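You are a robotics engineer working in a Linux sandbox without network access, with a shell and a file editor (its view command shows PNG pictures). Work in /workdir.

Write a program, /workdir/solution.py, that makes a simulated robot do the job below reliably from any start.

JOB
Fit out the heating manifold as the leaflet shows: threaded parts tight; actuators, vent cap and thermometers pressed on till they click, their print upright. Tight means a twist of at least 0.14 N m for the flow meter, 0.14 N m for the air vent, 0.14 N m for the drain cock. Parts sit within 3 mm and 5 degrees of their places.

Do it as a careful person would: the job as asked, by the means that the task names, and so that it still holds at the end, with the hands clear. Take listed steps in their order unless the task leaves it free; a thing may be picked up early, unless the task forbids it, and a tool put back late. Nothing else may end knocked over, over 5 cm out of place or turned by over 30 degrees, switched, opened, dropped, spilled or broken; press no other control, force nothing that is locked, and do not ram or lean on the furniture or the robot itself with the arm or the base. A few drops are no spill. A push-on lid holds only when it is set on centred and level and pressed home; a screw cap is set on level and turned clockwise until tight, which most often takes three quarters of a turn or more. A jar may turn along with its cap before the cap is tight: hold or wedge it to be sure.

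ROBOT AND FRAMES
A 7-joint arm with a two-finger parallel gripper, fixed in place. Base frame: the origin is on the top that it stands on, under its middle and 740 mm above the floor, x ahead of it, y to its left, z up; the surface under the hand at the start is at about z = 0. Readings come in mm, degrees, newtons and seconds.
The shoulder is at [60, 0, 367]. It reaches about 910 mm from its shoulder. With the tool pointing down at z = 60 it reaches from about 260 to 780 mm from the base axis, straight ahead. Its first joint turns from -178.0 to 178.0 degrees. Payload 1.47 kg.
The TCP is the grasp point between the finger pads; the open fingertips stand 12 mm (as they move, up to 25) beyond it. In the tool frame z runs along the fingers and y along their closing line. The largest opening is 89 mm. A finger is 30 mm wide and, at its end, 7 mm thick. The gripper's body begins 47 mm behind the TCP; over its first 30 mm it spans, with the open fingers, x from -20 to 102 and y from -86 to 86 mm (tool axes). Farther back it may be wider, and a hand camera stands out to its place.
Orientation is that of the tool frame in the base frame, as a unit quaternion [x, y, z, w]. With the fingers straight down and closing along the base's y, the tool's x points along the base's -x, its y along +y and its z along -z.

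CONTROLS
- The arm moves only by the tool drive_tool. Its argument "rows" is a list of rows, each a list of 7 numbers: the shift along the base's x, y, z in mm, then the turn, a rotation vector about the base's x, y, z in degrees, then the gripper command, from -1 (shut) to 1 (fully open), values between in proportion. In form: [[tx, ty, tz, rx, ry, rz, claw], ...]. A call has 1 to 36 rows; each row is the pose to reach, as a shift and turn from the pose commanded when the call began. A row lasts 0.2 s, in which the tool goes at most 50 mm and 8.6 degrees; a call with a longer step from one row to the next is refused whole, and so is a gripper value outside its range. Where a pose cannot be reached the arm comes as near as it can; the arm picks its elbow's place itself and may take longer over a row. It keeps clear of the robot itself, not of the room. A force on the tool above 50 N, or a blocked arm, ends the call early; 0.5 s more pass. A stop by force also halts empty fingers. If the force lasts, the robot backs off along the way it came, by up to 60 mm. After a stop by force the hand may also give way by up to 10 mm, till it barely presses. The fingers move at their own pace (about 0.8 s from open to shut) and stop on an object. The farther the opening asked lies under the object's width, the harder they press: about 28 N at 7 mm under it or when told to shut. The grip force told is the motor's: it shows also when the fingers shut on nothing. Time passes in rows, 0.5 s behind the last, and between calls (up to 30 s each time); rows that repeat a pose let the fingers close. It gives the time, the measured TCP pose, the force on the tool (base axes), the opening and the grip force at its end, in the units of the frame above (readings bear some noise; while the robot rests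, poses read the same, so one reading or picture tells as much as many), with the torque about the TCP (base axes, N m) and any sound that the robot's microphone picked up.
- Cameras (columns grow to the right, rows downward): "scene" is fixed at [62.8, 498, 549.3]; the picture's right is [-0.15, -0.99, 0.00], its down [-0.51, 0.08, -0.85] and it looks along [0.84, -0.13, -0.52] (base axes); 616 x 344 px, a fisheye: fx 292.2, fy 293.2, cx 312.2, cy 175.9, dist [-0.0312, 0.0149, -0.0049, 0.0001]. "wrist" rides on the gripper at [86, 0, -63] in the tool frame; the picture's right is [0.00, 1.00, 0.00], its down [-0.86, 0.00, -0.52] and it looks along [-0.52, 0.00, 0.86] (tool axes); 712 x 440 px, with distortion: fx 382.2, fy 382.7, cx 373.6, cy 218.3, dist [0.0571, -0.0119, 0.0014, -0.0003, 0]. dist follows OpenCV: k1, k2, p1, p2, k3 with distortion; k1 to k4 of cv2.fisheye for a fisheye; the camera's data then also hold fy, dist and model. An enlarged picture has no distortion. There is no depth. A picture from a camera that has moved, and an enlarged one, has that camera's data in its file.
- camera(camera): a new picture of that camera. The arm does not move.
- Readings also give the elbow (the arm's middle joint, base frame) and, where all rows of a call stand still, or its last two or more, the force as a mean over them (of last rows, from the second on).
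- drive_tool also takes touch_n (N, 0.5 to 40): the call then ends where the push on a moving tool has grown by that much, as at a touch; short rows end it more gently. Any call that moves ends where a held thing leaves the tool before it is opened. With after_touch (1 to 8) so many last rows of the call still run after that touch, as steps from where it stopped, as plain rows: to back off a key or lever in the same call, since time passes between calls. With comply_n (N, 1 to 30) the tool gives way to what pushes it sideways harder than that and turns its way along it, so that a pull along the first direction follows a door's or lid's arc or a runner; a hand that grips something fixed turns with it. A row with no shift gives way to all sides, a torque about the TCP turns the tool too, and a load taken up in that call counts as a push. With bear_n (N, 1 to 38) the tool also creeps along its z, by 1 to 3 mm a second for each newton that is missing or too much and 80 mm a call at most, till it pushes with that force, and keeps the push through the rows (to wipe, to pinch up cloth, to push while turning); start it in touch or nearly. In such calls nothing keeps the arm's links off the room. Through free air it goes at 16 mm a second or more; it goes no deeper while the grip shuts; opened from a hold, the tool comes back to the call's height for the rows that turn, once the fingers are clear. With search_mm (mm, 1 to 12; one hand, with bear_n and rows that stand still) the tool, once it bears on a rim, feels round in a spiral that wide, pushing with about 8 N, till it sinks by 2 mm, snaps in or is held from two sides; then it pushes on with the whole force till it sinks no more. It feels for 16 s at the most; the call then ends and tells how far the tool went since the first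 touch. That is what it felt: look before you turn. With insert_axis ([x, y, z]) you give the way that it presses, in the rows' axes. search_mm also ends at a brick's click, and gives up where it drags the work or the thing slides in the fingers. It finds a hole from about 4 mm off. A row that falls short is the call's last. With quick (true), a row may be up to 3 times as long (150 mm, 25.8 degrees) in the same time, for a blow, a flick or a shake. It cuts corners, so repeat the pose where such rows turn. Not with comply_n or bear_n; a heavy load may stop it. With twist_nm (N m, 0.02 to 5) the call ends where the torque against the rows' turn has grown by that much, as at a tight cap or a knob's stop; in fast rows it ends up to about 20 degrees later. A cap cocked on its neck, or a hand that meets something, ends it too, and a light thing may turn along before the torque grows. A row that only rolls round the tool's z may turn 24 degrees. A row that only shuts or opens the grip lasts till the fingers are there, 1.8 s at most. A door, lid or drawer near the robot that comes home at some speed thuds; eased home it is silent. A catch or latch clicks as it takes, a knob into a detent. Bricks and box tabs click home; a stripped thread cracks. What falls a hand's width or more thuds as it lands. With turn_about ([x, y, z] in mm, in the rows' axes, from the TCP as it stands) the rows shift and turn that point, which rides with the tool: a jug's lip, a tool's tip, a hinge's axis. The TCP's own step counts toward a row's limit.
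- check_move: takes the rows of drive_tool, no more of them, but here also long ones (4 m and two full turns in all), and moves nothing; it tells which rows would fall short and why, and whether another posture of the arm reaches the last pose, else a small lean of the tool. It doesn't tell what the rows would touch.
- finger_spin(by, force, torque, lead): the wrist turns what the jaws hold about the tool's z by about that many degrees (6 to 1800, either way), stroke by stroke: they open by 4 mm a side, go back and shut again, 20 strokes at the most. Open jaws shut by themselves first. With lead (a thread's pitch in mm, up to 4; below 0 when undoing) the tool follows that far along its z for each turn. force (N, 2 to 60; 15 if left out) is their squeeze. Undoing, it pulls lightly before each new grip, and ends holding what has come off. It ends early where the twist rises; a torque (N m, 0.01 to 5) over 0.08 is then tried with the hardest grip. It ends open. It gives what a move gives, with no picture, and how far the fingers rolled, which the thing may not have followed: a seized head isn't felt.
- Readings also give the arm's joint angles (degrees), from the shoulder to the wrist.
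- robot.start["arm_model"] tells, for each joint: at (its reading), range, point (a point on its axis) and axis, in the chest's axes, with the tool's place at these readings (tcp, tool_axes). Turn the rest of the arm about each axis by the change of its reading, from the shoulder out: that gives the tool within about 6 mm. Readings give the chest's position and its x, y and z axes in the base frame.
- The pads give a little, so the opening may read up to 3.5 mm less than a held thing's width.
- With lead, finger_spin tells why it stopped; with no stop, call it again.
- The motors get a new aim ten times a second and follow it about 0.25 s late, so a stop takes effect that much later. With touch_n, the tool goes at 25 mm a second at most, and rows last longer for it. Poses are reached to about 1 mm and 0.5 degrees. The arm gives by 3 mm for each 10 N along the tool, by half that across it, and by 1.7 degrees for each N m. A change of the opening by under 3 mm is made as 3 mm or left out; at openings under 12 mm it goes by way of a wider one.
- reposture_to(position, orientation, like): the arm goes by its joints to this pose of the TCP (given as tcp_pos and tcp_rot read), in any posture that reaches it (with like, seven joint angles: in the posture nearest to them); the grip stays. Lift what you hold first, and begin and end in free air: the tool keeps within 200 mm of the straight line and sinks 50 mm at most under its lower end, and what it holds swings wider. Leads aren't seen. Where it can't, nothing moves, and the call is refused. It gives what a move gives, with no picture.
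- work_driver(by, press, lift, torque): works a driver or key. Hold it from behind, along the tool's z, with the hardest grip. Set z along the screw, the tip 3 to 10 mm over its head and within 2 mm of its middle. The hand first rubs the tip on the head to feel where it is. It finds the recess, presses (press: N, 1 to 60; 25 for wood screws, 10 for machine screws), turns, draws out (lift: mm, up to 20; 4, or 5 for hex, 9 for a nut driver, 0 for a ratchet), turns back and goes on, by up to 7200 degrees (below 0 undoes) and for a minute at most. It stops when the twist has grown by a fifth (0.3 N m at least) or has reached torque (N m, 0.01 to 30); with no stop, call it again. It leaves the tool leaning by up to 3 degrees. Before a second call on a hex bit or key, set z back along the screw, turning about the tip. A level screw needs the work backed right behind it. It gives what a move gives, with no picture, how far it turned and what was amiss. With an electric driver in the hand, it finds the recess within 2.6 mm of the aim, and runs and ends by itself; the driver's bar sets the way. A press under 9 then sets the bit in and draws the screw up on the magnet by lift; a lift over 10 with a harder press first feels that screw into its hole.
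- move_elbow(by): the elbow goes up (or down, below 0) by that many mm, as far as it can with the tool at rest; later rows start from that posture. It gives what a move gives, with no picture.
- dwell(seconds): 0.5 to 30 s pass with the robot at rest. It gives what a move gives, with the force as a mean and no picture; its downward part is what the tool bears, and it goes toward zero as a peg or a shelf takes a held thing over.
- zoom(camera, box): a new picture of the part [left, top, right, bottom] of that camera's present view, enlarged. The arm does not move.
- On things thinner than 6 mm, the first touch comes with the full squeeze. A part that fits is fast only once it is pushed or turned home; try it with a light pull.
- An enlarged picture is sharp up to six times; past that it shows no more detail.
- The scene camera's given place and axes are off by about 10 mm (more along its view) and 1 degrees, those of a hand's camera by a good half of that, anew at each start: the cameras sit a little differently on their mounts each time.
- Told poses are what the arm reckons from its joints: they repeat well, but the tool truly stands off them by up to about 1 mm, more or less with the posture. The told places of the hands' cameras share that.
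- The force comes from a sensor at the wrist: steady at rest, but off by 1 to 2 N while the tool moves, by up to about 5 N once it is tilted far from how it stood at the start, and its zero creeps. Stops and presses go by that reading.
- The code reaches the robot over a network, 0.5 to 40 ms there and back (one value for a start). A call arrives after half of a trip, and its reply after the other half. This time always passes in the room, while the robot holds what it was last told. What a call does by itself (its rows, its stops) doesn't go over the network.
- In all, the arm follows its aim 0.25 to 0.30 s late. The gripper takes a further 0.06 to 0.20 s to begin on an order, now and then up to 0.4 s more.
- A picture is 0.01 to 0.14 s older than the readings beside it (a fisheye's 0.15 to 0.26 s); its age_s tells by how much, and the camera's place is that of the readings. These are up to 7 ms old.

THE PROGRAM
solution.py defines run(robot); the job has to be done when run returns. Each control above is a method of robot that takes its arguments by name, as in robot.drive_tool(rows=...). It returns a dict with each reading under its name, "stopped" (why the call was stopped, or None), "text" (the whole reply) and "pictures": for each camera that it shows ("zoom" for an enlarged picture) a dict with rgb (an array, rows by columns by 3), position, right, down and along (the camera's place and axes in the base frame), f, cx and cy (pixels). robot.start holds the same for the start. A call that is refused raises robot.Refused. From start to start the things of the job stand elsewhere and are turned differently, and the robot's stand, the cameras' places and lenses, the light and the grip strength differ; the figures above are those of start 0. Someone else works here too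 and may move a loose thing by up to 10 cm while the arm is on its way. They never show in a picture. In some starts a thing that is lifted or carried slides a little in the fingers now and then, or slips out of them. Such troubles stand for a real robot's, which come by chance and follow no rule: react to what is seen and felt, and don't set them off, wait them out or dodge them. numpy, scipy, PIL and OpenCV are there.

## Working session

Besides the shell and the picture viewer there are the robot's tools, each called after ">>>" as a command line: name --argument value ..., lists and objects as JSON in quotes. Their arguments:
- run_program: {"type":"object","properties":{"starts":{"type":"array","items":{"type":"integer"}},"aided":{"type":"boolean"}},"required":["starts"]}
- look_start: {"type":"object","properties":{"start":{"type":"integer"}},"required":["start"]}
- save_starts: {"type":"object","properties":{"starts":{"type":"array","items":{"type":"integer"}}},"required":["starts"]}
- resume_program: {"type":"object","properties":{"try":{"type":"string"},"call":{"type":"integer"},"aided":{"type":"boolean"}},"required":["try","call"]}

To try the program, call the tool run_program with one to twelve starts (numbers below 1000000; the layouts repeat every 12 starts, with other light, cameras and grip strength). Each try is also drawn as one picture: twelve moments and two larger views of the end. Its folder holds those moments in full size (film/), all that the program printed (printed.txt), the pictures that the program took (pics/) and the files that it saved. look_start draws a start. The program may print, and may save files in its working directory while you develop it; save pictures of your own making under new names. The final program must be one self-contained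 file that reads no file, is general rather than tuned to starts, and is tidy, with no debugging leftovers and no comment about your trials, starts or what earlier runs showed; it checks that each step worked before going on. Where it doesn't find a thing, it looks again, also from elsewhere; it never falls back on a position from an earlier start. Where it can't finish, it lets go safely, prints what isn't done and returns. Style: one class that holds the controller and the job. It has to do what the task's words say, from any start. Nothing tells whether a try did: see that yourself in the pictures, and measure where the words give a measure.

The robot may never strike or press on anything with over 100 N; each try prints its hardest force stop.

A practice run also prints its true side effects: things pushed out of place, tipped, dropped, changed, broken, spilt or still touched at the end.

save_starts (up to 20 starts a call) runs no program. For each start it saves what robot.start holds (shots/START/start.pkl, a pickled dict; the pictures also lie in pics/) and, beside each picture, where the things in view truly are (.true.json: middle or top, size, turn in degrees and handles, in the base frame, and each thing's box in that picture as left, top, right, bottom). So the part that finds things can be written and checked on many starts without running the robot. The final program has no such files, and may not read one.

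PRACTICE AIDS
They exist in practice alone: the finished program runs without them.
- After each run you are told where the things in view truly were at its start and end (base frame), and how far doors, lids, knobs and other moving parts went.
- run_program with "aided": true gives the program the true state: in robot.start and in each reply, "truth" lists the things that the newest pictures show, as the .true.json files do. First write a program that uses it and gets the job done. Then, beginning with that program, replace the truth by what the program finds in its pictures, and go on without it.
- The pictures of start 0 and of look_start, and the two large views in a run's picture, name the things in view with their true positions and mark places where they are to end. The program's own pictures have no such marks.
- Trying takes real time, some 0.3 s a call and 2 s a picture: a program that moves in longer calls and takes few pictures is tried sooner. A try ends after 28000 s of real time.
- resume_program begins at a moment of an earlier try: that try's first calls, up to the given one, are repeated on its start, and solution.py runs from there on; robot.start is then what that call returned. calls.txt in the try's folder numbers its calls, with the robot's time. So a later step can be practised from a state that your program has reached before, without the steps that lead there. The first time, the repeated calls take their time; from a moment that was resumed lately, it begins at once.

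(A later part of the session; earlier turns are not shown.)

```bash
cd /workdir; cat dev/c_job.py
```

```text
# ---------------------------------------------------------------- the job

# The leaflet's order: each part with its port.
STEPS = ([('flow meter', port) for port in (1, 2, 3)] + [('lock ring', port) for port in (1, 2, 3)]
         + [('drain cock', 5), ('air vent', 0), ('vent cap', 0)]
         + [('valve insert', port) for port in (6, 7, 8)] + [('actuator', port) for port in (6, 7, 8)]
         + [('blue thermometer', 9), ('red thermometer', 4)])

# Heights of the part's foot above its port: where it is clear of what stands there, where it begins to go in
# (under a light push it sinks at least that far below this rim) and where it is home.  The fingertips, opened
# by straddle, press on the part at the height top.
FITS = {
    'flow meter': Record(clear=0, rim=0, sinks=0, home=-9, top=61, straddle=0, finish='screw'),
    'drain cock': Record(clear=0, rim=0, sinks=0, home=-9, top=55, straddle=0, finish='screw'),
    'air vent': Record(clear=0, rim=0, sinks=0, home=-9, top=63, straddle=0, finish='screw'),
    'lock ring': Record(clear=52, rim=20, sinks=-8, home=8, top=14, straddle=19, finish='press'),
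    'valve insert': Record(clear=0, rim=0, sinks=0, home=-15, top=25, straddle=8, finish='press'),
    'vent cap': Record(clear=54, rim=54, sinks=3, home=46, top=14, straddle=0, finish='click'),
    'actuator': Record(clear=14, rim=0, sinks=4, home=-10, top=53, straddle=0, finish='click'),
    'blue thermometer': Record(clear=0, rim=0, sinks=4, home=-16, top=29, straddle=0, finish='dial'),
    'red thermometer': Record(clear=0, rim=0, sinks=4, home=-16, top=29, straddle=0, finish='dial'),
}
THREAD_LEAD = 1.5
TIGHT = 0.14


class Trouble(Exception):
    """A step did not work out."""


class Hopeless(Trouble):
    """Trying a step again would not help."""


class ManifoldFitter:
    """The arm's controller and the job."""

    def __init__(self, robot):
        self.robot = robot
        self.state = robot.start
        self.opening = FULL_OPENING
        self.held = None
        self.random = np.random.default_rng(0)
        self.room = ROBOT_STAND
        self.keep_out = [box([0, 0, 140], [2000, 2000, 150])]
        self.loose, self.fitted, self.misses, self.barred = [], [], [], []
        self.steps = [Record(kind=kind, port=port, part=None, sure=False, problem='not begun') for kind, port in STEPS]
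        self.clicks, self.given_up = 0, set()
        self.manifold = self.table_colour = None
        picture = self.lens = robot.start['pictures']['wrist']
        self.camera_rot = self.rot.T @ camera_axes(picture)
        self.mount = np.r_[(picture['position'] - self.pos) @ self.rot, turn_between(np.eye(3), self.camera_rot), 0]

    # ------------------------------------------------------------ readings

    def call(self, control, **arguments):
        reply = getattr(self.robot, control)(**arguments)
        if 'tcp_pos' in reply:
            self.state = reply
        self.clicks += any(word in str(reply.get('heard')) for word in ('snap', 'click'))
        return reply

    @property
    def pos(self):
        return np.array(self.state['tcp_pos'], float)

    @property
    def rot(self):
        return Rotation.from_quat(self.state['tcp_rot']).as_matrix()

    @property
    def joints(self):
        return np.array(self.state['joint angles'], float)

    @property
    def force(self):
        return np.array(self.state['wrist_force'], float)

    @property
    def claw(self):
        return float(np.clip(2 * self.opening / FULL_OPENING - 1, -1, 1))

    # ------------------------------------------------------------ moving

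    def obstacles(self, but=None):
        parts = [part for part in self.loose + self.fitted if part is not but]
        return np.array(self.room + self.keep_out + [solid for part in parts for solid in part_solids(part)])

    def hand(self):
        spheres = hand_spheres(round(self.state['opening']))
        return spheres if self.held is None else np.vstack([spheres, held_spheres(self.held)])

    def set_fingers(self, opening):
        self.opening = opening
        return self.nudge()

    def nudge(self, shift=0 * Z, swing=0 * Z, step=40, arc=8, settle=0, **options):
        """Shifts and turns the tool evenly, then stands still for settle rows."""
        count = int(np.clip(np.ceil(max(np.linalg.norm(shift) / step, np.linalg.norm(swing) / arc)), 1, 36 - settle))
        rows = [[*(np.r_[shift, swing] * min(k / count, 1)).tolist(), self.claw] for k in range(1, count + settle + 1)]
        return self.call('drive_tool', rows=rows, **options)

    def drive(self, pos, rot=None, pivot=None, **options):
        """Moves the tool so that it, or a pivot that rides with it, goes in a straight line."""
        rot = self.rot if rot is None else rot
        if pivot is not None:
            options['turn_about'] = (pivot - self.pos).tolist()
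            pos = pos + (rot @ self.rot.T - np.eye(3)) @ (pivot - self.pos)
        return self.nudge(pos - self.pos, turn_between(self.rot, rot), **options)

    def orbit(self, pivot, degrees, sink=0, **options):
        """Turns the tool anticlockwise about an upright axis."""
        return self.nudge(-Z * sink, Z * degrees, turn_about=(pivot - self.pos).tolist(), **options)

    def push(self, force, floor):
        """Presses down in small steps, yielding sideways, up to a force, a height or a click; gives the height."""
        rest, given, clicks = self.force, np.zeros(3), self.clicks
        for _ in range(60):
            load = self.force - rest
            if load[2] > force - 1.5 or self.pos[2] < floor or self.clicks > clicks:
                break
            shift = np.r_[0.1 * load[:2], -np.clip(0.3 * (min(force, 24) - load[2]), 0.7, 2)]
            given += shift
            if self.nudge(shift)['stopped']:
                return self.pos[2]
        height = self.pos[2]
        self.nudge(-given * [1, 1, 0] + 0.36 * Z * (self.force - rest)[2])
        return height

    def can_drive(self, poses):
        """Whether the arm would follow tool poses from where it stands; if not, its posture is avoided from now on."""
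        rows = [[*(pos - self.pos).tolist(), *turn_between(self.rot, rot).tolist(), self.claw] for pos, rot in poses]
        short = 'would fall short' in self.call('check_move', rows=rows)
        self.barred += [self.joints] * short
        return not short

    def arm_gaps(self, q, solids, hand):
        """How much room the arm has in each posture; next to one that has failed, it has none."""
        return np.min([arm_clearance(solids, q, hand)] + [3 * np.abs(q - barred).max(1) - 20 for barred in self.barred], 0)

    def gaps(self, q, solids, hand):
        tool = carry_spheres(hand, *link_frames(q)[3])
        return np.minimum(clearance(solids, tool, hand[:, 3]), self.arm_gaps(q, solids, hand))

    def route(self, goal, margin):
        """Postures to pass on the way to goal, with straight joint moves between them, or None."""
        start, solids, hand = self.joints, np.vstack([self.obstacles(), TABLE_TOP]), self.hand()
        ends = self.gaps(np.array([start, goal]), solids, hand)

        def free(a, b):
            q = np.linspace(a, b, 3 + int(np.abs(b - a).max() / 3))
            eased = [gap - 2 + 0.6 * np.abs(q - end).max(1) for gap, end in zip(ends, (start, goal))]
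            return (self.gaps(q, solids, hand) > np.minimum(margin, np.minimum(*eased))).all()

        def lifted(q, by, back=0):
            rot, pos = link_frames(q)[3]
            higher = follow(q, pos + Z * by - rot[:, 2] * back, rot)
            return q if higher is None else higher

        ways = [[]]
        for by in (60, 130, 220):
            a, b = lifted(start, by), lifted(goal, by)
            ways += [[lifted((start + goal) / 2, by)], [a], [b], [a, b]]
        for way in ways:
            if all(free(a, b) for a, b in zip([start] + way, way + [goal])):
                return way + [goal]
        trees = [[[end]] + [[end, q] for q in (lifted(end, 60), lifted(end, 0, 50), lifted(end, 40, 90)) if free(end, q)]
                 for end in (start, goal)]
        for attempt in range(500):
            near, far = trees[attempt % 2], trees[1 - attempt % 2]
            aim = start + (goal - start) * self.random.random() + self.random.normal(0, 12 + attempt / 12, 7)
            branch = min(near, key=lambda way: np.linalg.norm(way[-1] - aim))
            aim = np.clip(aim, JOINT_LOW, JOINT_HIGH)
            aim = branch[-1] + (aim - branch[-1]) * min(1, 45 / np.abs(aim - branch[-1]).max())
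            if not free(branch[-1], aim):
                continue
            near.append(branch + [aim])
            other = min(far, key=lambda way: np.linalg.norm(way[-1] - aim))
            if free(aim, other[-1]):
                way = near[-1] + other[::-1]
                way = way[::-1] if attempt % 2 else way
                short, at = [], 0
                while at < len(way) - 1:
                    at = next(k for k in range(len(way) - 1, at, -1) if k == at + 1 or free(way[at], way[k]))
                    short.append(way[at])
                return short
        return None

    def swing_to(self, goal, halvings=5):
        """Moves by the joints in legs so short that the arm takes the straight way; tells whether it got there."""
        start = self.joints
        path = link_frames(np.linspace(start, goal, 9))[3][1]
        if (np.linalg.norm(path - np.linspace(path[0], path[-1], 9), axis=1).max() < 90
                and path[:, 2].min() > path[[0, -1], 2].min() - 25):
            rot, pos = link_frames(goal)[3]
            try:
                reply = self.call('reposture_to', position=pos.tolist(), like=goal.tolist(),
                                  orientation=Rotation.from_matrix(rot).as_quat().tolist())
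                if reply['stopped']:
                    raise Trouble('a move was stopped: ' + reply['stopped'])
                return True
            except self.robot.Refused:
                if np.abs(goal - start).max() < 15 or not halvings:
                    self.barred.append(goal)
                    return False
        return bool(halvings) and self.swing_to((start + goal) / 2, halvings - 1) and self.swing_to(goal, halvings - 1)

    def travel(self, goal):
        """Goes to a posture without touching anything; tells whether it got there."""
        for _ in range(3):
            way = next(filter(None, (self.route(goal, margin) for margin in (22, 18, 14, 9, 9, 9))), None)
            if way is None:
                break
            if all(self.swing_to(q) for q in way):
                return True
        self.barred.append(goal)
        return False

    def best_postures(self, pos, rot, solids, hand, margin=10):
        """Clear postures for a tool pose with their costs, the handiest first."""
        q = postures(pos, rot)
        if not len(q):
            return []
        cost = awkwardness(q) + 0.12 * np.abs(q - self.joints).sum(1)
        order = np.argsort(cost)[:60:2]
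        gap = self.arm_gaps(q[order], solids, hand)
        cost = cost[order] + 1.5 * np.maximum(0, 30 - gap)
        return [(cost[k], q[order[k]]) for k in np.argsort(cost) if gap[k] > margin]

    def reach(self, pos, rot, ways, solids, hand):
        """Cost and postures for a tool pose and its shifts by each of ways, or None."""
        solids = np.vstack([solids, TABLE_TOP])
        ranked = self.best_postures(pos, rot, solids, hand, 6)
        for cost, q in ranked[:3] + ranked[3::4]:
            others = [follow(q, pos + way, rot) for way in ways]
            if all(other is not None for other in others):
                if self.arm_gaps(np.array([q] + others), solids, hand).min() > 6:
                    return cost, [q] + others
        return None

    # ------------------------------------------------------------ looking

    def snap(self, zoom_on=None, span=0):
        """A view from the wrist camera; with zoom_on, an enlarged one of span mm round that point."""
        if zoom_on is None:
            picture = self.call('camera', camera='wrist')['pictures']['wrist']
        else:
            plain = self.lens
            local = (zoom_on - self.pos - self.rot @ self.mount[:3]) @ self.rot @ turn(self.mount[3:6])
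            size = np.array(plain['rgb'].shape[1::-1])
            half = np.minimum(size / size[1] * max(plain['f'] * span / 2 / local[2], 38), size / 2 - 1)
            centre = np.clip(local[:2] / local[2] * plain['f'] + (plain['cx'], plain['cy']), half, size - half - 1)
            picture = self.call('zoom', camera='wrist', box=np.r_[centre - half, centre + half].astype(int).tolist())['pictures']['zoom']
        view = aim(make_view(picture, self.pos, camera_axes(picture) @ self.camera_rot.T, self.state['opening']), self.mount)
        return view if self.table_colour is None else develop(view, self.table_colour)

    def in_sight(self, target, eye):
        ray = target + unit(eye - target) * np.arange(24, np.linalg.norm(eye - target), 8)[:, None]
        return clearance(self.obstacles_fixed(), ray[None], np.array([7.0]))[0] > 0

    def look_at(self, target, distance, slants=(0, 18, 35), bearings=range(0, 360, 30)):
        """Takes the camera to where it sees a point, from that far and that much off the vertical."""
        solids, hand = self.obstacles(), self.hand()
        sight = turn(self.mount[3:6]) @ unit([0, -0.12, 1])
        upright = np.degrees(np.arctan2(-sight[0], sight[2]))
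        options = []
        for rank, slant in enumerate(slants):
            for yaw in bearings:
                rot = tool_down(yaw, upright - slant)
                pos = target - rot @ (self.mount[:3] + sight * distance)
                if (self.in_sight(target, pos + rot @ self.mount[:3])
                        and sweep_gap(np.vstack([solids, TABLE_TOP]), hand, rot, pos, 0 * Z, 25) > 18):
                    options += [(cost + 25 * rank, q) for cost, q in self.best_postures(pos, rot, solids, hand, 15)[:1]]
        for _, q in sorted(options, key=lambda option: option[0])[:4]:
            if self.travel(q):
                return self.snap()
        return None

    def open_ground(self, view):
        """Mask of the pixels in which a view shows the bench's top with nothing fixed before it."""
        top = carried(self.manifold, np.array([[x, y, 0] for x in (-375, 410) for y in (-600, 600)]))[0]
        return view.clear & cover(view, [top]) & ~cover(view, map(corners, self.obstacles_fixed()))

    def obstacles_fixed(self):
        return self.room + [solid for part in self.fitted for solid in part_solids(part)]

    def note_parts(self, view):
        """Brings the list of loose parts up to date with a view; gives the mask of the ground that it shows."""
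        ground = self.open_ground(view)
        fits = view.fits * ground
        for part in list(self.loose):
            now = sighting(view, fits, part.kind, part.foot, part.axis)
            if now.shown > 0.6 and now.match < -0.2:
                self.loose = [other for other in self.loose if other is not part]
        for part in find_parts(view, fits, [kind for kind in KINDS if self.to_fit(kind)]):
            part.trust = part.shown ** 2 * (part.outline + part.match) / np.linalg.norm(view.place - part.foot) ** 0.5
            same = [other for other in self.loose if overlap(part, other)]
            if all(part.trust > 0.8 * other.trust for other in same):
                self.loose = [other for other in self.loose if not overlap(part, other)] + [part]
        return ground

    def to_fit(self, kind):
        """How many parts of a kind are still to be fitted."""
        return sum(step[0] == kind for step in STEPS) - sum(part.kind == kind for part in self.fitted)

    def misses_at(self, part):
        """How often a grasp has failed where a part seems to be."""
        return sum(kind == part.kind and np.linalg.norm(place - middle(part)) < 12 for kind, place in self.misses)

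    def known(self, kind):
        return [part for part in self.loose if part.kind == kind and self.misses_at(part) < 3]

    def missing(self):
        return [kind for kind in KINDS if len(self.known(kind)) < self.to_fit(kind)]

    def search(self, wanted, near=None, views=()):
        """Looks over the bench, then again from closer and other sides, until wanted() holds."""
        cells = carried(self.manifold, np.mgrid[-350:390:20, -580:581:20, 12:13].reshape(3, -1).T)[0]
        cells = cells[clearance(self.room, cells[:, None], np.array([6.0])) > 0]
        for distance, slants in ((440, (0, 18, 35, -18)), (300, (22, -15, 40, 0))):
            unseen = cells

            def left_out_by(view):
                shown = cv2.erode(self.note_parts(view).astype(np.float32), np.ones((5, 5)))
                shown[:25] = shown[-25:] = shown[:, :25] = shown[:, -25:] = 0
                return unseen[(sample(shown, project(view, unseen)[None])[0] < 0.5)
                              | (np.linalg.norm(unseen - view.place, axis=1) > 1.4 * distance)] if len(unseen) else unseen

            for view in views:
                unseen = left_out_by(view)
            views = ()
            for _ in range(16):
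                if wanted() or len(unseen) < 3:
                    break
                crowd = np.exp(-(np.linalg.norm(unseen[:, None] - unseen, axis=2) / (0.3 * distance)) ** 2).sum(1)
                centre = self.manifold * [1, 1, 0] if near is None else near
                target = unseen[(crowd * np.exp(-np.linalg.norm(unseen - centre, axis=1) / 250)).argmax()]
                view = self.look_at(target, distance, slants)
                unseen = unseen[np.linalg.norm(unseen - target, axis=1) > 50]
                if view is not None:
                    unseen = left_out_by(view)
            if wanted():
                return True
        return False

    def survey(self):
        """Finds the manifold, calibrates the camera on its ports, and finds what else is on the bench."""
        self.drive(self.pos * [1, 1, 0] + Z * 400)
        views, place = [], None
        for radius, pitch in ((370, 28), (430, 10)):
            for direction in (45, 15, -15, -45, -75, 75, -110, -140):
                pos, rot = SHOULDER * [1, 1, 0] + heading(direction) * radius + Z * 400, tool_down(direction - 90, pitch)
                if place is None and any(self.travel(q) for _, q in self.best_postures(pos, rot, self.obstacles(), self.hand())[:3]):
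                    views.append(self.snap())
                    self.table_colour = np.median(np.vstack([brownish(view.rgb) for view in views]), 0)
                    place = find_manifold(develop(views[-1], self.table_colour))
        if place is None:
            raise Trouble('the manifold was not found')
        self.room = self.room + bench_solids(place)
        centre = place * [1, 1, 0] + Z * 70
        for side in (90, -90, 0, 180):
            views.append(self.look_at(centre, 400, (25, 15, 35), place[2] + side + np.array([0, 25, -25])))
        views = [view for view in views if view is not None]
        self.table_colour = np.median(np.vstack([brownish(view.rgb) for view in views]), 0)
        views = [develop(view, self.table_colour) for view in views]
        self.mount, self.manifold, _ = calibrate(views, self.mount, place)
        leaflet = find_leaflet(views, self.manifold)
        if leaflet is None:
            raise Trouble('the leaflet was not found')
        self.room = ROBOT_STAND + bench_solids(self.manifold) + manifold_solids(self.manifold) + leaflet_solids(leaflet)
        self.keep_out = [box([0, 0, 30], [2000, 2000, 35])]
        for side in range(0, 360, 60):
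            views.append(self.look_at(self.port(2) if side % 120 else self.port(1), 220, (24, 12), place[2] + side + np.array([0, 20, -20])))
        views = [view for view in views if view is not None]
        self.mount, self.manifold, agreeing = calibrate(views, self.mount, self.manifold)
        if agreeing < 20:
            raise Trouble('the camera could not be calibrated on the manifold')
        self.room = ROBOT_STAND + bench_solids(self.manifold) + manifold_solids(self.manifold) + leaflet_solids(leaflet)
        self.room += [holder_solid(holder) for holder in find_holders(views, self.manifold)]
        self.search(lambda: not self.missing(), views=views)
        self.keep_out = []

    def port(self, number):
        return carried(self.manifold, PORTS[number][0][None])[0, 0]
```

```bash
cd /workdir; sed -n 1,290p dev/d_job.py
```

```text
    def locate(self, part, view):
        """The present sighting of a loose part in a close view, or None."""
        self.forget(part)
        fits = view.fits * self.note_parts(view)
        again = settle(view, fits, part.kind, part.tilt, np.r_[middle(part)[:2], bearing(part.axis)], 3)
        again.trust = part.trust
        rivals = [other for other in self.loose if overlap(other, again)]
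        if again.outline + 0.25 * np.clip(again.match, 0, 0.6) > 0.42 and all(other.outline < again.outline - 0.08 for other in rivals):
            self.loose = [other for other in self.loose if not overlap(other, again)] + [again]
        return next((other for other in self.loose if other.kind == part.kind and overlap(other, part)), None)

    def forget(self, part):
        self.loose = [other for other in self.loose if other is not part]
        self.fitted = [other for other in self.fitted if other is not part]

    # ------------------------------------------------------------ planning

    def pick_options(self, part, candidates):
        """The grasps with room for the hand on its way in and for the part on its way out, the best first."""
        solids, options = self.obstacles(but=part), []
        for grasp in candidates:
            width = grasp.hold.width
            gaps = {extra: sweep_gap(solids, hand_spheres(width + extra), grasp.rot, grasp.pos, grasp.back) for extra in (12, 6)}
            extra = 12 if gaps[12] > 3 else 6
            if gaps[extra] < 0.8:
                continue
            loaded = np.vstack([hand_spheres(width), held_spheres(grasp.hold)])
            for aside in [0 * Z] + [heading(way) * far for far in (8, 16) for way in range(0, 360, 45)]:
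                out_gap, up = max(((sweep_gap(solids, loaded, grasp.rot, grasp.pos + aside + 2 * Z, way, 6), way)
                                   for way in (Z * HOVER, grasp.back)), key=lambda item: item[0])
                if out_gap > (2 if aside.any() else 0):
                    grasp.opening, grasp.out, grasp.ways = width + extra, [aside + 2 * Z, up], [grasp.back, aside + up]
                    grasp.cost += 5 * max(0, 8 - gaps[12]) + 3 * (6 - out_gap) + np.linalg.norm(aside)
                    options.append(grasp)
                    break
        return sorted(options, key=lambda grasp: grasp.cost)

    def place_options(self, hold, target, but):
        """Ways to bring a held part down to one of a target's poses and let go of it, the best first."""
        solids, closed, opened = self.obstacles(but), hand_spheres(hold.width), hand_spheres(hold.width + 10)
        options = []
        for frame, foot in target.poses:
            rot = frame @ hold.rot
            drop = max(0, 1 - lowest(closed, rot, foot + frame @ hold.pos))
            pos = foot + frame @ hold.pos + Z * drop
            if rot[2, 2] < -0.1 and drop < (0.5 if hold.lean is not None else 12) and off_table(hold.width + 10, rot, pos):
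                ways, others = [Z * target.rise, -rot[:, 2] * 50], beside(solids, foot)
                gap = min(sweep_gap(others, closed, rot, pos, ways[0]), sweep_gap(others, opened, rot, pos, ways[1]))
                if gap > 2.5:
                    options.append(Record(frame=frame, foot=foot, rot=rot, pos=pos, ways=ways, cost=5 * (max(0, 10 - gap) + drop)))
        return sorted(options, key=lambda option: option.cost)

    def best_reachable(self, options, opening, but=None, most=10):
        """The option that is cheapest with the arm's posture counted in, or None."""
        solids, found = self.obstacles(but), []
        for option in options:
            reached = len(found) < most and self.reach(option.pos, option.rot, option.ways, solids, hand_spheres(opening))
            if reached:
                option.total, option.postures = option.cost + reached[0], reached[1]
                found.append(option)
        return min(found, key=lambda option: option.total, default=None)

    def plan_place(self, hold, target, but=None):
        return self.best_reachable(self.place_options(hold, target, but), hold.width + 10, but, 12)

    def plan_pick(self, part, options, target=None):
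        """The best of a part's grasps, or None; with a target, the best one that also lets it be put there."""
        families, plans = {}, []
        for grasp in options:
            families.setdefault(id(grasp) if grasp.hold.lean is None else (grasp.hold.lean, grasp.hold.flip), []).append(grasp)
        for key, alike in families.items():
            grasp = self.best_reachable(alike, alike[0].opening, part)
            place = grasp and (self.plan_place(grasp.hold, target, part) if target else Record(total=0))
            if place:
                grasp.total += place.total + 60 * self.misses_at(part)
                plans.append(grasp)
                if key == (0, 0) and grasp.cost < 15:
                    break
        return min(plans, key=lambda grasp: grasp.total, default=None)

    def port_target(self, step):
        fit = FITS[step.kind]
        foot = self.port(step.port) + Z * fit.home
        return Record(poses=[(frame, foot) for frame, _ in part_frames(Z)], rise=fit.clear + 14 - fit.home)

    def table_targets(self, kind, near, but=None, tilts=None):
        """Ways to rest a part on free spots of the table from which it is easy to take, the most useful first."""
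        cells = carried(self.manifold, np.mgrid[-280:300:30, -500:501:30, 25:26].reshape(3, -1).T)[0]
        room = clearance(self.obstacles(but), cells[:, None], np.zeros(1), 130)
        reach = np.linalg.norm((cells - SHOULDER)[:, :2], axis=1)
        cost = 0.15 * np.linalg.norm(cells - near, axis=1) + 0.5 * np.abs(reach - 450) - 2 * room
        spots = []
        for cell in cells[np.argsort(cost)][room[np.argsort(cost)] > 50]:
            if len(spots) < 3 and all(np.linalg.norm(cell - spot) > 100 for spot in spots):
                spots.append(cell)
        for tilt in tilts or (KINDS[kind].rests[:1] if FITS[kind].finish == 'screw' else (0, 90)):
            for spot in spots:
                ways = bearing(SHOULDER - spot) + np.array([0, 40, -40, 80, -80] if tilt else [0])
                rests = zip(*resting(kind, tilt, np.array([[*spot[:2], way] for way in ways])))
                yield Record(poses=[(frame, foot) for foot, axis in rests for frame, _ in part_frames(axis)], rise=45, tilt=tilt)

    # ------------------------------------------------------------ taking and placing

    def holding(self):
        return self.held is not None and abs(self.state['opening'] - self.held.width) < min(4, 0.6 * self.held.width)

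    def within_drive(self, grasp, part):
        """Whether the arm can drive into a grasp and out of it from its present posture."""
        way, poses = [self.joints], [(grasp.pos + shift, grasp.rot) for shift in (0.8 * grasp.back, 0 * Z, grasp.ways[1])]
        for pose in poses:
            way.append(follow(way[-1], *pose))
            if way[-1] is None:
                return False
        solids = np.vstack([self.obstacles(part), TABLE_TOP])
        return arm_clearance(solids, np.array(way[1:]), hand_spheres(grasp.opening)).min() > 3 and self.can_drive(poses)

    def take(self, part, plan):
        """Picks up a loose part, after a last look at it from just before the grasp."""
        self.set_fingers(plan.opening)
        eye = plan.pos + plan.back + plan.rot @ self.mount[:3]
        view = None if self.in_sight(middle(part), eye) else self.look_at(middle(part), 190, (0, 12, 25))
        if not self.travel(plan.postures[1]):
            raise Trouble(f'there is no free way to the {part.kind}')
        seen = self.locate(part, view or self.snap())
        self.misses.append((part.kind, middle(part)))
        if seen is None:
            raise Trouble(f'the {part.kind} is not where it was')
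        if plan.hold.lean is None:
            candidates = pinches(seen, self.obstacles(but=seen), plan.setting)
        else:
            candidates = (grasp for grasp in grasps(seen, [plan.hold.lean]) if grasp.hold.flip == plan.hold.flip)
        options = self.pick_options(seen, (grasp for grasp in candidates if np.linalg.norm(grasp.pos - plan.pos) < 18
                                           and np.linalg.norm(turn_between(grasp.rot, plan.rot)) < 25))
        options.sort(key=lambda grasp: grasp.cost + np.linalg.norm(turn_between(grasp.rot, plan.rot)))
        grasp = next((grasp for grasp in options if self.within_drive(grasp, seen)), None)
        if grasp is None:
            raise Trouble(f'the {part.kind} needs another grasp')
        self.opening = grasp.opening
        self.drive(grasp.pos + 0.8 * grasp.back, grasp.rot)
        self.drive(grasp.pos, grasp.rot, step=5, touch_n=5)
        short = (self.pos - grasp.pos) @ grasp.rot * [1, 0, 1]
        if np.linalg.norm(short) < 4:
            self.set_fingers(0)
            self.held = grasp.hold
            self.held.pos, self.held.tilt = self.held.pos + self.held.rot @ short, seen.tilt
            if plan.hold.lean is None and self.state['opening'] > 2:
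                self.held.width = round(self.state['opening'])
        if not self.holding():
            self.let_go(grasp.opening, grasp.back)
            raise Trouble(f'the fingers did not get round the {part.kind}')
        self.misses.pop()
        self.forget(seen)
        for leg in grasp.out:
            self.nudge(leg, step=15)
        self.expect_hold()

    def expect_hold(self):
        if not self.holding():
            raise Trouble(f'the {self.held.kind} slipped out of the fingers')

    def let_go(self, opening, way):
        self.held = None
        self.set_fingers(opening)
        self.nudge(way, step=15)

    def bring_over(self, target):
        """Carries the held part to above a target; gives the way of placing it, or None."""
        for _ in range(5):
            place = self.plan_place(self.held, target)
            if place is None:
                break
            arrived = self.travel(place.postures[1])
            self.expect_hold()
            if arrived and self.can_drive([(place.pos + shift, place.rot) for shift in (-4 * Z, place.ways[1])]):
                self.drive(place.pos + place.ways[0], place.rot)
                return place
        return None

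    def put_down(self, targets):
        """Sets the held part down on the table: at one of the targets, or else tilted as it was found."""
        for target in chain(targets, self.table_targets(self.held.kind, self.pos * [1, 1, 0], tilts=[self.held.tilt])):
            place = self.bring_over(target)
            if place is not None:
                self.drive(place.pos - 6 * Z, place.rot, step=3, touch_n=2.5)
                self.loose.append(Record(kind=self.held.kind, foot=place.foot, axis=place.frame[:, 2], tilt=target.tilt, trust=0, outline=0))
                return self.let_go(self.held.width + 10, place.ways[1])
        raise Trouble(f'there is no room to put the {self.held.kind} down')

    def move_aside(self, part):
        """Moves a loose part to where it is easier to take; tells whether there was a way."""
        for tilts in (None, [part.tilt]):
            options = self.pick_options(part, pinches(part, self.obstacles(but=part)) if tilts else grasps(part, ALL_LEANS))
            for target in self.table_targets(part.kind, part.foot, part, tilts) if options else ():
                plan = self.plan_pick(part, options, target)
                if plan is not None:
                    self.take(part, plan)
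                    self.put_down([] if tilts else [target, *self.table_targets(part.kind, part.foot)])
                    return True
        return False

    def drag(self, part):
        """Sets the fingertips on a part that cannot be gripped and draws it into the open; tells whether there was a way."""
        part = self.locate(part, self.look_at(middle(part), 190, (0, 12, 25)) or self.snap())
        if part is None:
            return True
        solids, hand, options = self.obstacles(but=part), hand_spheres(0), []
        points = part.foot + skin(part.kind) @ part_frames(part.axis)[0][0].T
        top = points[points[:, 2] > points[:, 2].max() - 0.5].mean(0)
        ways = [heading(way) * far for far in (16, 32, 60, 90) for way in self.manifold[2] + np.arange(0, 360, 30)]
        ways = [way for way in ways if sweep_gap(solids, np.c_[points[::9], 0 * points[::9, 0]], np.eye(3), 0.1 * way + Z, 0.9 * way) > 0]
        for yaw in self.manifold[2] + np.arange(0, 360, 30):
            for shift in np.mgrid[-10:11:5, -4:5:4, 0:1].reshape(3, -1).T:
                rot = tool_down(yaw)
                pos = top + rot @ shift + Z * fingertip(0)
                gap = sweep_gap(solids, hand, rot, pos, Z * HOVER, 4)
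                for way in ways if gap > 1 else ():
                    room = clearance(solids, (top * [1, 1, 0] + way + 38 * Z)[None, None], np.zeros(1), 45)[0]
                    cost = 0.05 * np.linalg.norm(way) + 0.2 * np.linalg.norm(shift) - room - 3 * gap
                    options.append(Record(pos=pos, rot=rot, ways=[Z * HOVER, way], cost=4 * cost))
        options = [option for option in sorted(options, key=lambda option: option.cost)[:300]
                   if sweep_gap(solids, hand, option.rot, option.pos, option.ways[1]) > 1]
        plan = self.best_reachable(options[:60], 0, part)
        if plan is not None:
            self.set_fingers(0)
            if not self.travel(plan.postures[1]):
                raise Trouble(f'there is no free way to the {part.kind}')
            self.drive(plan.pos + Z * 40, plan.rot)
            self.drive(plan.pos - Z * 3, plan.rot, step=4, touch_n=3)
            self.nudge(-1.2 * Z)
            self.nudge(plan.ways[1], step=3, touch_n=15)
            self.nudge(Z * HOVER, step=15)
            self.forget(part)
            self.search(lambda: len(self.known(part.kind)) >= self.to_fit(part.kind), top * [1, 1, 0])
        return plan is not None

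    def fetch(self, step):
        """Picks up a part for a step in a grasp that it can be fitted with."""
        for _ in range(6):
            if not self.known(step.kind) and not self.search(lambda: self.known(step.kind), self.pos * [1, 1, 0]):
                self.misses = []
            if not self.known(step.kind):
                raise Hopeless(f'no {step.kind} was found')
            parts, target = self.known(step.kind), self.port_target(step)
            plans = [(part, self.plan_pick(part, self.pick_options(part, grasps(part, LEANS)), target)) for part in parts]
            plans = [(part, plan) for part, plan in plans if plan is not None]
            if plans:
                return self.take(*min(plans, key=lambda item: item[1].total))
            near = [other for other in self.loose if 0 < min(np.linalg.norm(other.foot - part.foot) for part in parts) < 110]
            if not any(self.move_aside(part) for part in parts + near) and not any(self.drag(part) for part in parts):
                break
        raise Hopeless(f'the hand cannot get at the {step.kind}')

    def ease(self, part):
        """The cost of the best grasp of a loose part."""
        plan = self.plan_pick(part, self.pick_options(part, grasps(part, ALL_LEANS)))
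        return np.inf if plan is None else plan.cost

    def boxed_in(self, part):
        """Whether the hand could hardly get at a loose part any more once those before it are fitted."""
        last = max((k for k, step in enumerate(self.steps) if step.kind == part.kind), default=0)
        if np.linalg.norm(part.foot[:2] - self.manifold[:2]) > 300:
            return False
        now = self.ease(part)
        self.keep_out = [solid for step in self.steps[:last] for solid in part_solids(
            Record(kind=step.kind, foot=self.port(step.port) + Z * FITS[step.kind].home, axis=Z))]
        later = self.ease(part)
        self.keep_out = []
        return later >= max(45, now + 15)

    def make_room(self):
        """Moves aside the parts that the work would box in."""
        tried = []
        for _ in STEPS:
            part = next((part for part in self.loose if all(np.linalg.norm(part.foot - foot) > 10 for foot in tried)
                         and self.boxed_in(part)), None)
            if part is None:
                break
            if not self.move_aside(part) and not self.drag(part):
                tried.append(part.foot)

    # ------------------------------------------------------------ fitting

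    def captive(self):
        """Whether the held part is stopped on both sides when it is moved along the fingers' closing line."""
        start, side, stops = self.pos, unit(self.rot[:, 1] * [1, 1, 0]), []
        for way in (side, -side):
            if self.drive(start + 4.5 * way, step=1, touch_n=4)['stopped']:
                stops.append(self.pos)
        self.drive(np.mean(stops, 0) if len(stops) == 2 else start)
        return len(stops) == 2 and self.holding()
```

```bash
cd /workdir; sed -n 290,560p dev/d_job.py; cat dev/z_dev.py; cat dev/e5.py; cat m rs lg tr mk.sh
```

```text
        return len(stops) == 2 and self.holding()

    def set_in(self, step):
        """Starts the held part in its port and lets go of it; as it may have slid, the port is felt for to either side."""
        fit = FITS[step.kind]
        place = self.bring_over(self.port_target(step))
        if place is None:
            raise Trouble(f'the {step.kind} cannot be fitted in this grasp')
        rim, across = place.pos[2] + fit.rim - fit.home, unit(np.cross(place.rot[:, 1], Z))
        offsets, depths = [0, 2.5, -2.5, 5, -5, 7.5, -7.5], {}
        for offset in offsets:
            pos = place.pos + offset * across
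            if offset or depths:
                self.drive(pos + place.ways[0], place.rot, step=3, touch_n=8)
            self.drive(pos - 6 * Z, place.rot, step=3, touch_n=3)
            if self.holding():
                self.push(7 if fit.finish == 'screw' else 14, rim - 6)
            depth, step.sure = rim - self.pos[2], self.holding() and self.captive()
            if not self.holding() or step.sure and (depth > fit.sinks or offset in depths):
                break
            if self.drive(pos + place.ways[0], place.rot, step=3, touch_n=5)['stopped']:
                break
            if step.sure:
                depths[offset] = depth
            if depths and offset == offsets[-1]:
                offsets.append(max(depths, key=depths.get))
        else:
            raise Trouble(f'the {step.kind} did not go in')
        depth = 3.5 if fit.finish == 'screw' else np.clip(depth, 0, fit.rim - fit.home)
        self.stands_in(step, self.port(step.port) + Z * (fit.rim - depth))
        self.let_go(self.held.width + 10, place.ways[1])

    def stands_in(self, step, foot):
        step.part = Record(kind=step.kind, foot=foot, axis=Z)
        self.fitted.append(step.part)

    def stances(self, foot, holds, opening, sweeps):
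        """Poses of the hand at a fitted part, each with the clockwise turn that it has room for, the best first."""
        solids, hand = beside(self.obstacles(), foot), hand_spheres(opening)

        @lru_cache(maxsize=None)
        def stop(rank, yaw):
            pos, rot = foot + turn(Z * yaw) @ holds[rank].pos, turn(Z * yaw) @ holds[rank].rot
            return pos, rot, sweep_gap(solids, hand, rot, pos, Z * 45)

        for rank, sweep in sorted(product(range(len(holds)), sweeps), key=lambda pair: pair[0] + 240 / (pair[1] or 1)):
            hold, found = holds[rank], []
            for yaw in range(0, 360, 15):
                stops = [stop(rank, (yaw - by) % 360) for by in range(0, sweep + 1, 15)]
                poses, gap = [(pos, rot) for pos, rot, _ in stops], min(gap for _, _, gap in stops)
                pos, rot = poses[0]
                for cost, q in self.best_postures(pos, rot, solids, hand)[:3] if gap > 2 else ():
                    way = [follow(q, *pose) if hold.lean else q + 15 * k * np.eye(7)[6] for k, pose in enumerate(poses)]
                    way.append(follow(q, pos + Z * 45, rot))
                    if (all(posture is not None for posture in way) and (hold.lean or not sweep or way[-2][6] < 145)
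                            and self.arm_gaps(np.array(way), solids, hand).min() > 8):
                        found.append(Record(cost=cost + 5 * max(0, 10 - gap), above=way[-1], pos=pos, rot=rot, sweep=sweep,
                                            hold=hold, poses=poses))
            yield from sorted(found, key=lambda stance: stance.cost)[:3]

    def stand_over(self, foot, holds, opening, sweeps=(0,), sink=0):
        """Takes the hand to above a fitted part and gives the stance that it can take there."""
        self.set_fingers(opening)
        for stance in self.stances(foot, holds, opening, sweeps):
            if (self.arm_gaps(stance.above[None], self.obstacles(), self.hand())[0] > 0 and self.travel(stance.above)
                    and self.can_drive([(pos - Z * sink, rot) for pos, rot in stance.poses])):
                return stance
        raise Trouble('there is no room for the hand')

    def grip_fitted(self, step, pos, rot):
        """Closes the fingers from above round the part that stands in a port."""
        self.drive(pos, rot, step=5, touch_n=5)
        if abs(self.pos[2] - pos[2]) > 4:
            raise Trouble(f'the {step.kind} does not stand straight')
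        self.set_fingers(0)
        if abs(self.state['opening'] - GRIPS[step.kind].width) > 4:
            raise Trouble(f'the fingers did not get round the {step.kind} in its port')

    def touch_top(self, step, leans=UPRIGHT_FIRST):
        """Sets the fingertips on a fitted part; gives the height that the tool has when the part is home."""
        fit, foot = FITS[step.kind], step.part.foot
        sink = foot[2] - self.port(step.port)[2] - fit.home + 8
        stance = self.stand_over(foot, [touch_of(fit.top, fit.straddle, *lean) for lean in leans], fit.straddle, sink=sink)
        home = stance.pos[2] - foot[2] + self.port(step.port)[2] + fit.home
        self.drive(stance.pos * [1, 1, 0] + Z * (home - 6), stance.rot, step=4, touch_n=3)
        short = self.pos[2] - home
        if short < -4:
            self.forget(step.part)
            step.part = None
            raise Trouble(f'the {step.kind} is not in its port')
        foot[2] = self.port(step.port)[2] + fit.home + max(short, 0)
        if short > fit.rim - fit.home + 2:
            raise Trouble(f'the {step.kind} stands too high')
        return home

    def shortfall(self, step):
        """By how much a fitted part stands above its place, as the fingertips feel it."""
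        short = -self.touch_top(step) + self.pos[2]
        self.nudge(Z * 40)
        return short

    def press_home(self, step):
        """Presses a part down with the fingertips until it clicks or, where it has no click, sits."""
        finish = FITS[step.kind].finish
        home = self.touch_top(step, SLANTED_FIRST if finish == 'dial' else UPRIGHT_FIRST)
        short = self.push(15 if step.kind == 'lock ring' and self.pos[2] < home + 1.2 else 40, home - 4) - home
        seated = short < 1.5 and (self.clicks > step.clicks or finish == 'press')
        self.nudge(Z * 50)
        step.part.foot[2] = self.port(step.port)[2] + FITS[step.kind].home + max(short, 0)
        if not seated:
            raise Trouble(f'the {step.kind} did not go home')

    def twist_felt(self, pivot):
        """The twist that the part between the fingers bears when it is turned on gently, up to a little more than tight."""
        def twist():
            return self.state['torque'][2] + np.cross(self.pos - pivot, self.force)[2] / 1000

        rest = twist()
        self.set_fingers(0)
        for _ in range(14):
            self.orbit(pivot, -1)
            felt = twist() - rest
            if felt > 1.4 * TIGHT:
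                break
        self.orbit(pivot, 0.5)
        return felt

    def screw_home(self, step):
        """Turns a threaded part until it is tight, and checks its twist and its height."""
        foot, home = step.part.foot, self.port(step.port)[2] + FITS[step.kind].home
        opening = GRIPS[step.kind].width + 12
        stance = self.stand_over(foot, [hold_of(step.kind, *lean) for lean in UPRIGHT_FIRST], opening + 3, SWEEPS, 4)
        self.grip_fitted(step, stance.pos, stance.rot)
        for _ in range(1620 // stance.sweep):
            sink = min(THREAD_LEAD * stance.sweep / 360, foot[2] - home)
            self.set_fingers(0)
            reply = self.orbit(foot, -stance.sweep, sink, arc=4, twist_nm=1.2 * TIGHT)
            self.set_fingers(opening)
            foot[2] -= sink
            stance.pos[2] -= sink
            self.drive(stance.pos, stance.rot, foot)
            if reply['stopped']:
                break
        twist = self.twist_felt(foot)
        self.let_go(opening, Z * 50)
        if twist < 1.15 * TIGHT:
            raise Trouble(f'the {step.kind} is not tight')
        if self.shortfall(step) > 2:
            raise Trouble(f'the {step.kind} is jammed in its thread')

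    def print_error(self, step):
        """By how much a fitted dial has to be turned anticlockwise for its print to stand upright."""
        centre = step.part.foot + Z * length(step.kind)
        for slant in (None, 45, 25, 55):
            if slant is None or self.look_at(centre, 160, (slant,)) is not None:
                up, clarity = read_dial(self.snap(centre, 55), centre)
                if clarity > 0.35:
                    return (self.manifold[2] - up + 180) % 360 - 180
        raise Trouble(f'the print of the {step.kind} cannot be read')

    def set_print(self, step):
        """Turns a fitted dial, stroke by stroke, until its print stands upright."""
        foot, opening = step.part.foot, GRIPS[step.kind].width + 10
        for _ in range(4):
            error = self.print_error(step)
            if abs(error) < 2:
                return
            stance = self.stand_over(foot, [hold_of(step.kind, *lean) for lean in UPRIGHT_FIRST], opening,
                                     [by for by in SWEEPS if by < abs(error) + 30])
            strokes = int(np.ceil(abs(error) / stance.sweep))
            start = turn(-Z * max(error, 0) / strokes)
            pos, rot = foot + start @ (stance.pos - foot), start @ stance.rot
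            for _ in range(strokes):
                self.drive(pos * [1, 1, 0] + Z * self.pos[2], rot, foot)
                self.grip_fitted(step, pos, rot)
                self.orbit(foot, error / strokes)
                self.set_fingers(opening)
            self.nudge(Z * 45, step=15)
        raise Trouble(f'the print of the {step.kind} does not stand upright')

    def fit(self, step):
        """Does what is left to do of a step."""
        if self.held is not None:
            raise Trouble(f'the hand is not rid of the {self.held.kind}')
        if step.part is None:
            self.fetch(step)
            step.clicks = self.clicks
            self.set_in(step)
        if not step.sure:
            self.shortfall(step)
        step.sure = False
        finish = FITS[step.kind].finish
        if finish == 'screw':
            return self.screw_home(step)
        if finish == 'dial':
            self.set_print(step)
        self.press_home(step)
        if finish == 'dial':
            self.set_print(step)

    # ------------------------------------------------------------ the whole job

    def recover(self):
        """Gets the hand free and empty after something went wrong, and looks for what has gone astray."""
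        self.call('dwell', seconds=1)
        near = self.pos * [1, 1, 0]
        if not self.holding():
            self.held = None
            if self.opening == 0 and self.state['opening'] > 4:
                self.set_fingers(self.state['opening'] + 10)
        if self.gaps(self.joints[None], np.vstack([self.obstacles(), TABLE_TOP]), self.hand())[0] < 15:
            self.nudge(45 * (Z if self.held else -self.rot[:, 2]), step=5, touch_n=20)
        if self.held is not None:
            self.put_down([] if self.held.lean is None else self.table_targets(self.held.kind, near))
        if set(self.missing()) - self.given_up:
            self.search(lambda: not set(self.missing()) - self.given_up, near)
            self.given_up |= set(self.missing())

    def persist(self, action, attempts):
        """Tries an action, recovering after each failure; gives what went wrong last, or None."""
        problem = None
        for _ in range(attempts):
            try:
                if problem is not None:
                    self.recover()
                action()
                return None
            except (Trouble, self.robot.Refused) as trouble:
                problem = str(trouble)
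                print('trouble:', trouble)
                if isinstance(trouble, Hopeless):
                    break
        try:
            self.recover()
        except (Trouble, self.robot.Refused) as trouble:
            print('trouble:', trouble)
        return problem

    def withdraw(self):
        """Takes the empty hand up, clear of the work."""
        if self.held is not None:
            self.nudge(-Z * min(self.pos[2], 170), step=5, touch_n=3)
            self.let_go(self.state['opening'] + 12, -self.rot[:, 2] * 50)
        self.nudge(Z * 80, touch_n=10)

    def assemble(self):
        for k, step in enumerate(self.steps):
            if any(other.problem and other.port == step.port for other in self.steps[:k]):
                step.problem = 'the part under it is not fitted'
            elif step.problem:
                step.problem = self.persist(lambda: self.fit(step), 8)
        self.withdraw()

    def report(self):
        for step in self.steps:
            if step.problem:
                print(f'not done: {step.kind} at port {step.port}: {step.problem}')
        print(f'{sum(not step.problem for step in self.steps)} of {len(self.steps)} parts fitted and checked')

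    def work(self):
        try:
            self.survey()
            self.persist(self.make_room, 5)
            self.assemble()
        except (Trouble, self.robot.Refused) as trouble:
            print('giving up, since', trouble)
        self.report()


import pickle, os, time, traceback
np.set_printoptions(precision=1, suppress=True, linewidth=200)


class Dev(ManifoldFitter):
    def __init__(self, robot, resume=None):
        self.calls, self.shots, self.logf, self.truth = 0, 0, open('log.txt', 'w'), {}
        if resume:
            self.__dict__.update(pickle.load(open(f'/workdir/runs/{resume[0]}/ck{resume[1]}.pkl', 'rb')))
            self.robot, self.state = robot, robot.start
            self.__dict__.setdefault('barred', [])
            self.room = ROBOT_STAND + self.room[len(ROBOT_STAND):]
        else:
            super().__init__(robot)

    def log(self, *a):
        print(*a, file=self.logf, flush=True)

    def call(self, control, **a):
        brief = {k: v for k, v in a.items() if k not in ('rows', 'like', 'turn_about', 'orientation', 'position', 'camera', 'box')}
        if 'rows' in a:
            brief['n'], brief['last'] = len(a['rows']), np.round(a['rows'][-1], 1).tolist()
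        try:
            r = super().call(control, **a)
        except self.robot.Refused as e:
            self.log(self.calls, control, brief, 'REFUSED', e, self.joints, np.round(a.get('like', 0), 1), np.round(a.get('position', 0)))
            raise
        self.calls += 1
        extra = [l for l in r['text'].split('\n') if not l.startswith(('clock', 'tcp_', 'wrist_force', 'torque:', 'opening', 'finger_force', 'joint angles', 'elbow', 'chest', 'truth', 'joints allow', 'stops so far', 'stopped in', 'mean force'))]
        if control == 'check_move' and 'would fall short' in r:
            self.log(self.calls, 'SHORT', self.joints, r['text'])
        if control == 'reposture_to':
            brief = self.joints.round().astype(int)
        if 'tcp_pos' in r and control not in ('camera', 'zoom'):
            self.log(self.calls, f"t={r['clock']:.0f}", control[:5], brief, 'p', self.pos, 'F', r['wrist_force'], 'T', r['torque'], 'w', r['opening'], 'g', r['finger_force'], '|', r['stopped'] or '', ' '.join(extra)[:400])
        if control in ('camera', 'zoom'):
            self.last_truth = r.get('truth') or []
        for t in r.get('truth') or []:
            self.truth[t['name'], round(t['centre'][0] / 8), round(t['centre'][1] / 8)] = t
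        if control in ('camera', 'zoom') and getattr(self, 'watch', None):
            T = [t for t in r.get('truth') or [] if self.watch in t['name']]
            if T:
                t = min(T, key=lambda t: np.linalg.norm(np.array(t['centre']) - self.pos))
                self.log('   TRUE', {k: v for k, v in t.items() if k not in ('box', 'name')})
        return r

    def snap(self, *a, **k):
        v = super().snap(*a, **k)
        self.shots += 1
        self.log(self.calls, 'shot', self.shots)
        cv2.imwrite(f's{self.shots:03}.png', v.rgb[:, :, ::-1])
        pickle.dump({k: x for k, x in v.__dict__.items() if k not in ('fits', 'edges', 'clear', 'rgb', 'valid')} | {'T': self.table_colour, 'truth': self.last_truth}, open(f's{self.shots:03}.pkl', 'wb'))
        return v

    def check(self, note=''):
        pickle.dump({k: v for k, v in self.__dict__.items() if k not in ('robot', 'logf')}, open(f'ck{self.calls}.pkl', 'wb'))
        self.log('CHECK', self.calls, note)

    def nearest_truth(self, kind, near):
        T = [t for t in self.state.get('truth') or [] if kind in t['name']]
        return min(T, key=lambda t: np.linalg.norm(np.array(t['centre']) - near), default=None)

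    def fit(self, step):
        self.check(f'{step.kind} {step.port}')
        self.watch = step.kind
        try:
            super().fit(step)
        except Trouble as e:
            self.log('TROUBLE', e)
            raise

    def make_room(self):
        self.check('make_room')
        self.log('LOOSE', [(p.kind, middle(p).round().tolist(), p.tilt) for p in self.loose])
        super().make_room()

    def take(self, part, plan):
        self.watch = part.kind
        self.log('TAKE', part.kind, middle(part), part.axis * 10, 'lean', plan.hold.lean, plan.hold.flip, 'cost', round(plan.cost))
        super().take(part, plan)

    def locate(self, part, view):
        seen = super().locate(part, view)
        self.log('   SEEN', seen and (middle(seen), round(seen.outline, 2)))
        return seen

    def bring_over(self, target):
        place = super().bring_over(target)
        if place is not None and self.state.get('truth') is not None:
            frame = self.rot @ self.held.rot.T
            guess = self.pos - frame @ self.held.pos + frame[:, 2] * length(self.held.kind) / 2
            self.snap(guess, length(self.held.kind) + 45)
            self.log('   HOLD guess', guess)
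        return place

    def set_in(self, step):
        self.check('set_in')
        super().set_in(step)

    def recover(self):
        self.log('RECOVER')
        super().recover()


def run(robot):
    Dev(robot).work()
#!/bin/bash
cd /workdir; ./mk.sh dev/a_geo.py dev/b_vis.py dev/b_grip.py dev/c_job.py dev/d_job.py dev/z_dev.py dev/$1.py; python3 -c "import solution"
#!/bin/bash
# rs RUNDIR CALL : build a dev solution that resumes the job from a checkpoint
cat > /workdir/dev/e6.py <<P


def run(robot):
    j = Dev(robot, resume=('$(basename $(ls -d /workdir/runs/$1* | tail -1))', $2))
    ${3:-pass}
    j.assemble()
    j.report()
P
/workdir/m e6
#!/bin/bash
# lg RUN [from] [to]: compact log
d=$(ls -d /workdir/runs/$1* | tail -1)
python3 - "$d/log.txt" "${2:-0}" "${3:-99999}" <<'P'
import sys,re
on=int(sys.argv[2])==0
for l in open(sys.argv[1]):
    m=re.match(r'(\d+) ',l)
    if m: on=int(sys.argv[2])<=int(m[1])<=int(sys.argv[3])
    if " shot " in l: continue
    l=re.sub(r"stops so far: . the hardest at \d+ N|stops so far: ., the hardest at \d+ N|T \[[^\]]*\]|g \d+.\d \|","",l)
    l=re.sub(r"size: \[[^\]]*\]|.size.: \[[^\]]*\],","",l)
    if not on or ('repos' in l and l.rstrip().endswith('|')): continue
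    l=re.sub(r"mean force: \[[^\]]*\]",'',l); l=re.sub(r"'insert_axis': \[[^\]]*\], ",'',l); l=re.sub(r"the commanded pose now.*?got",'',l)
    l=l.replace("'",'').replace('.0,',',').replace('.0]',']').replace(', ',' ').replace('-0 ','0 ').replace('last: ','').replace('the force on the tool changed by as much as was asked','touch')
    print(re.sub(' +',' ',l.rstrip())[:int(330)])
P
#!/bin/bash
# tr RUN [n]: the lines before each trouble
d=$(ls -d /workdir/runs/$1* | tail -1)
./lg $1 | grep -B${2:-8} -A0 "^TROUBLE" | cut -c1-${3:-170}
#!/bin/bash
cat "$@" > /workdir/solution.py
```

```bash
cd /workdir; ./m e5; ls runs | tail -8; df -h . | tail -1
```

```text
031_start3
032_start10
032_start6
032_start8
033_start11
033_start4
034_start0
034_start11
/dev/vda        252G  3.5G   78G   5% /
```

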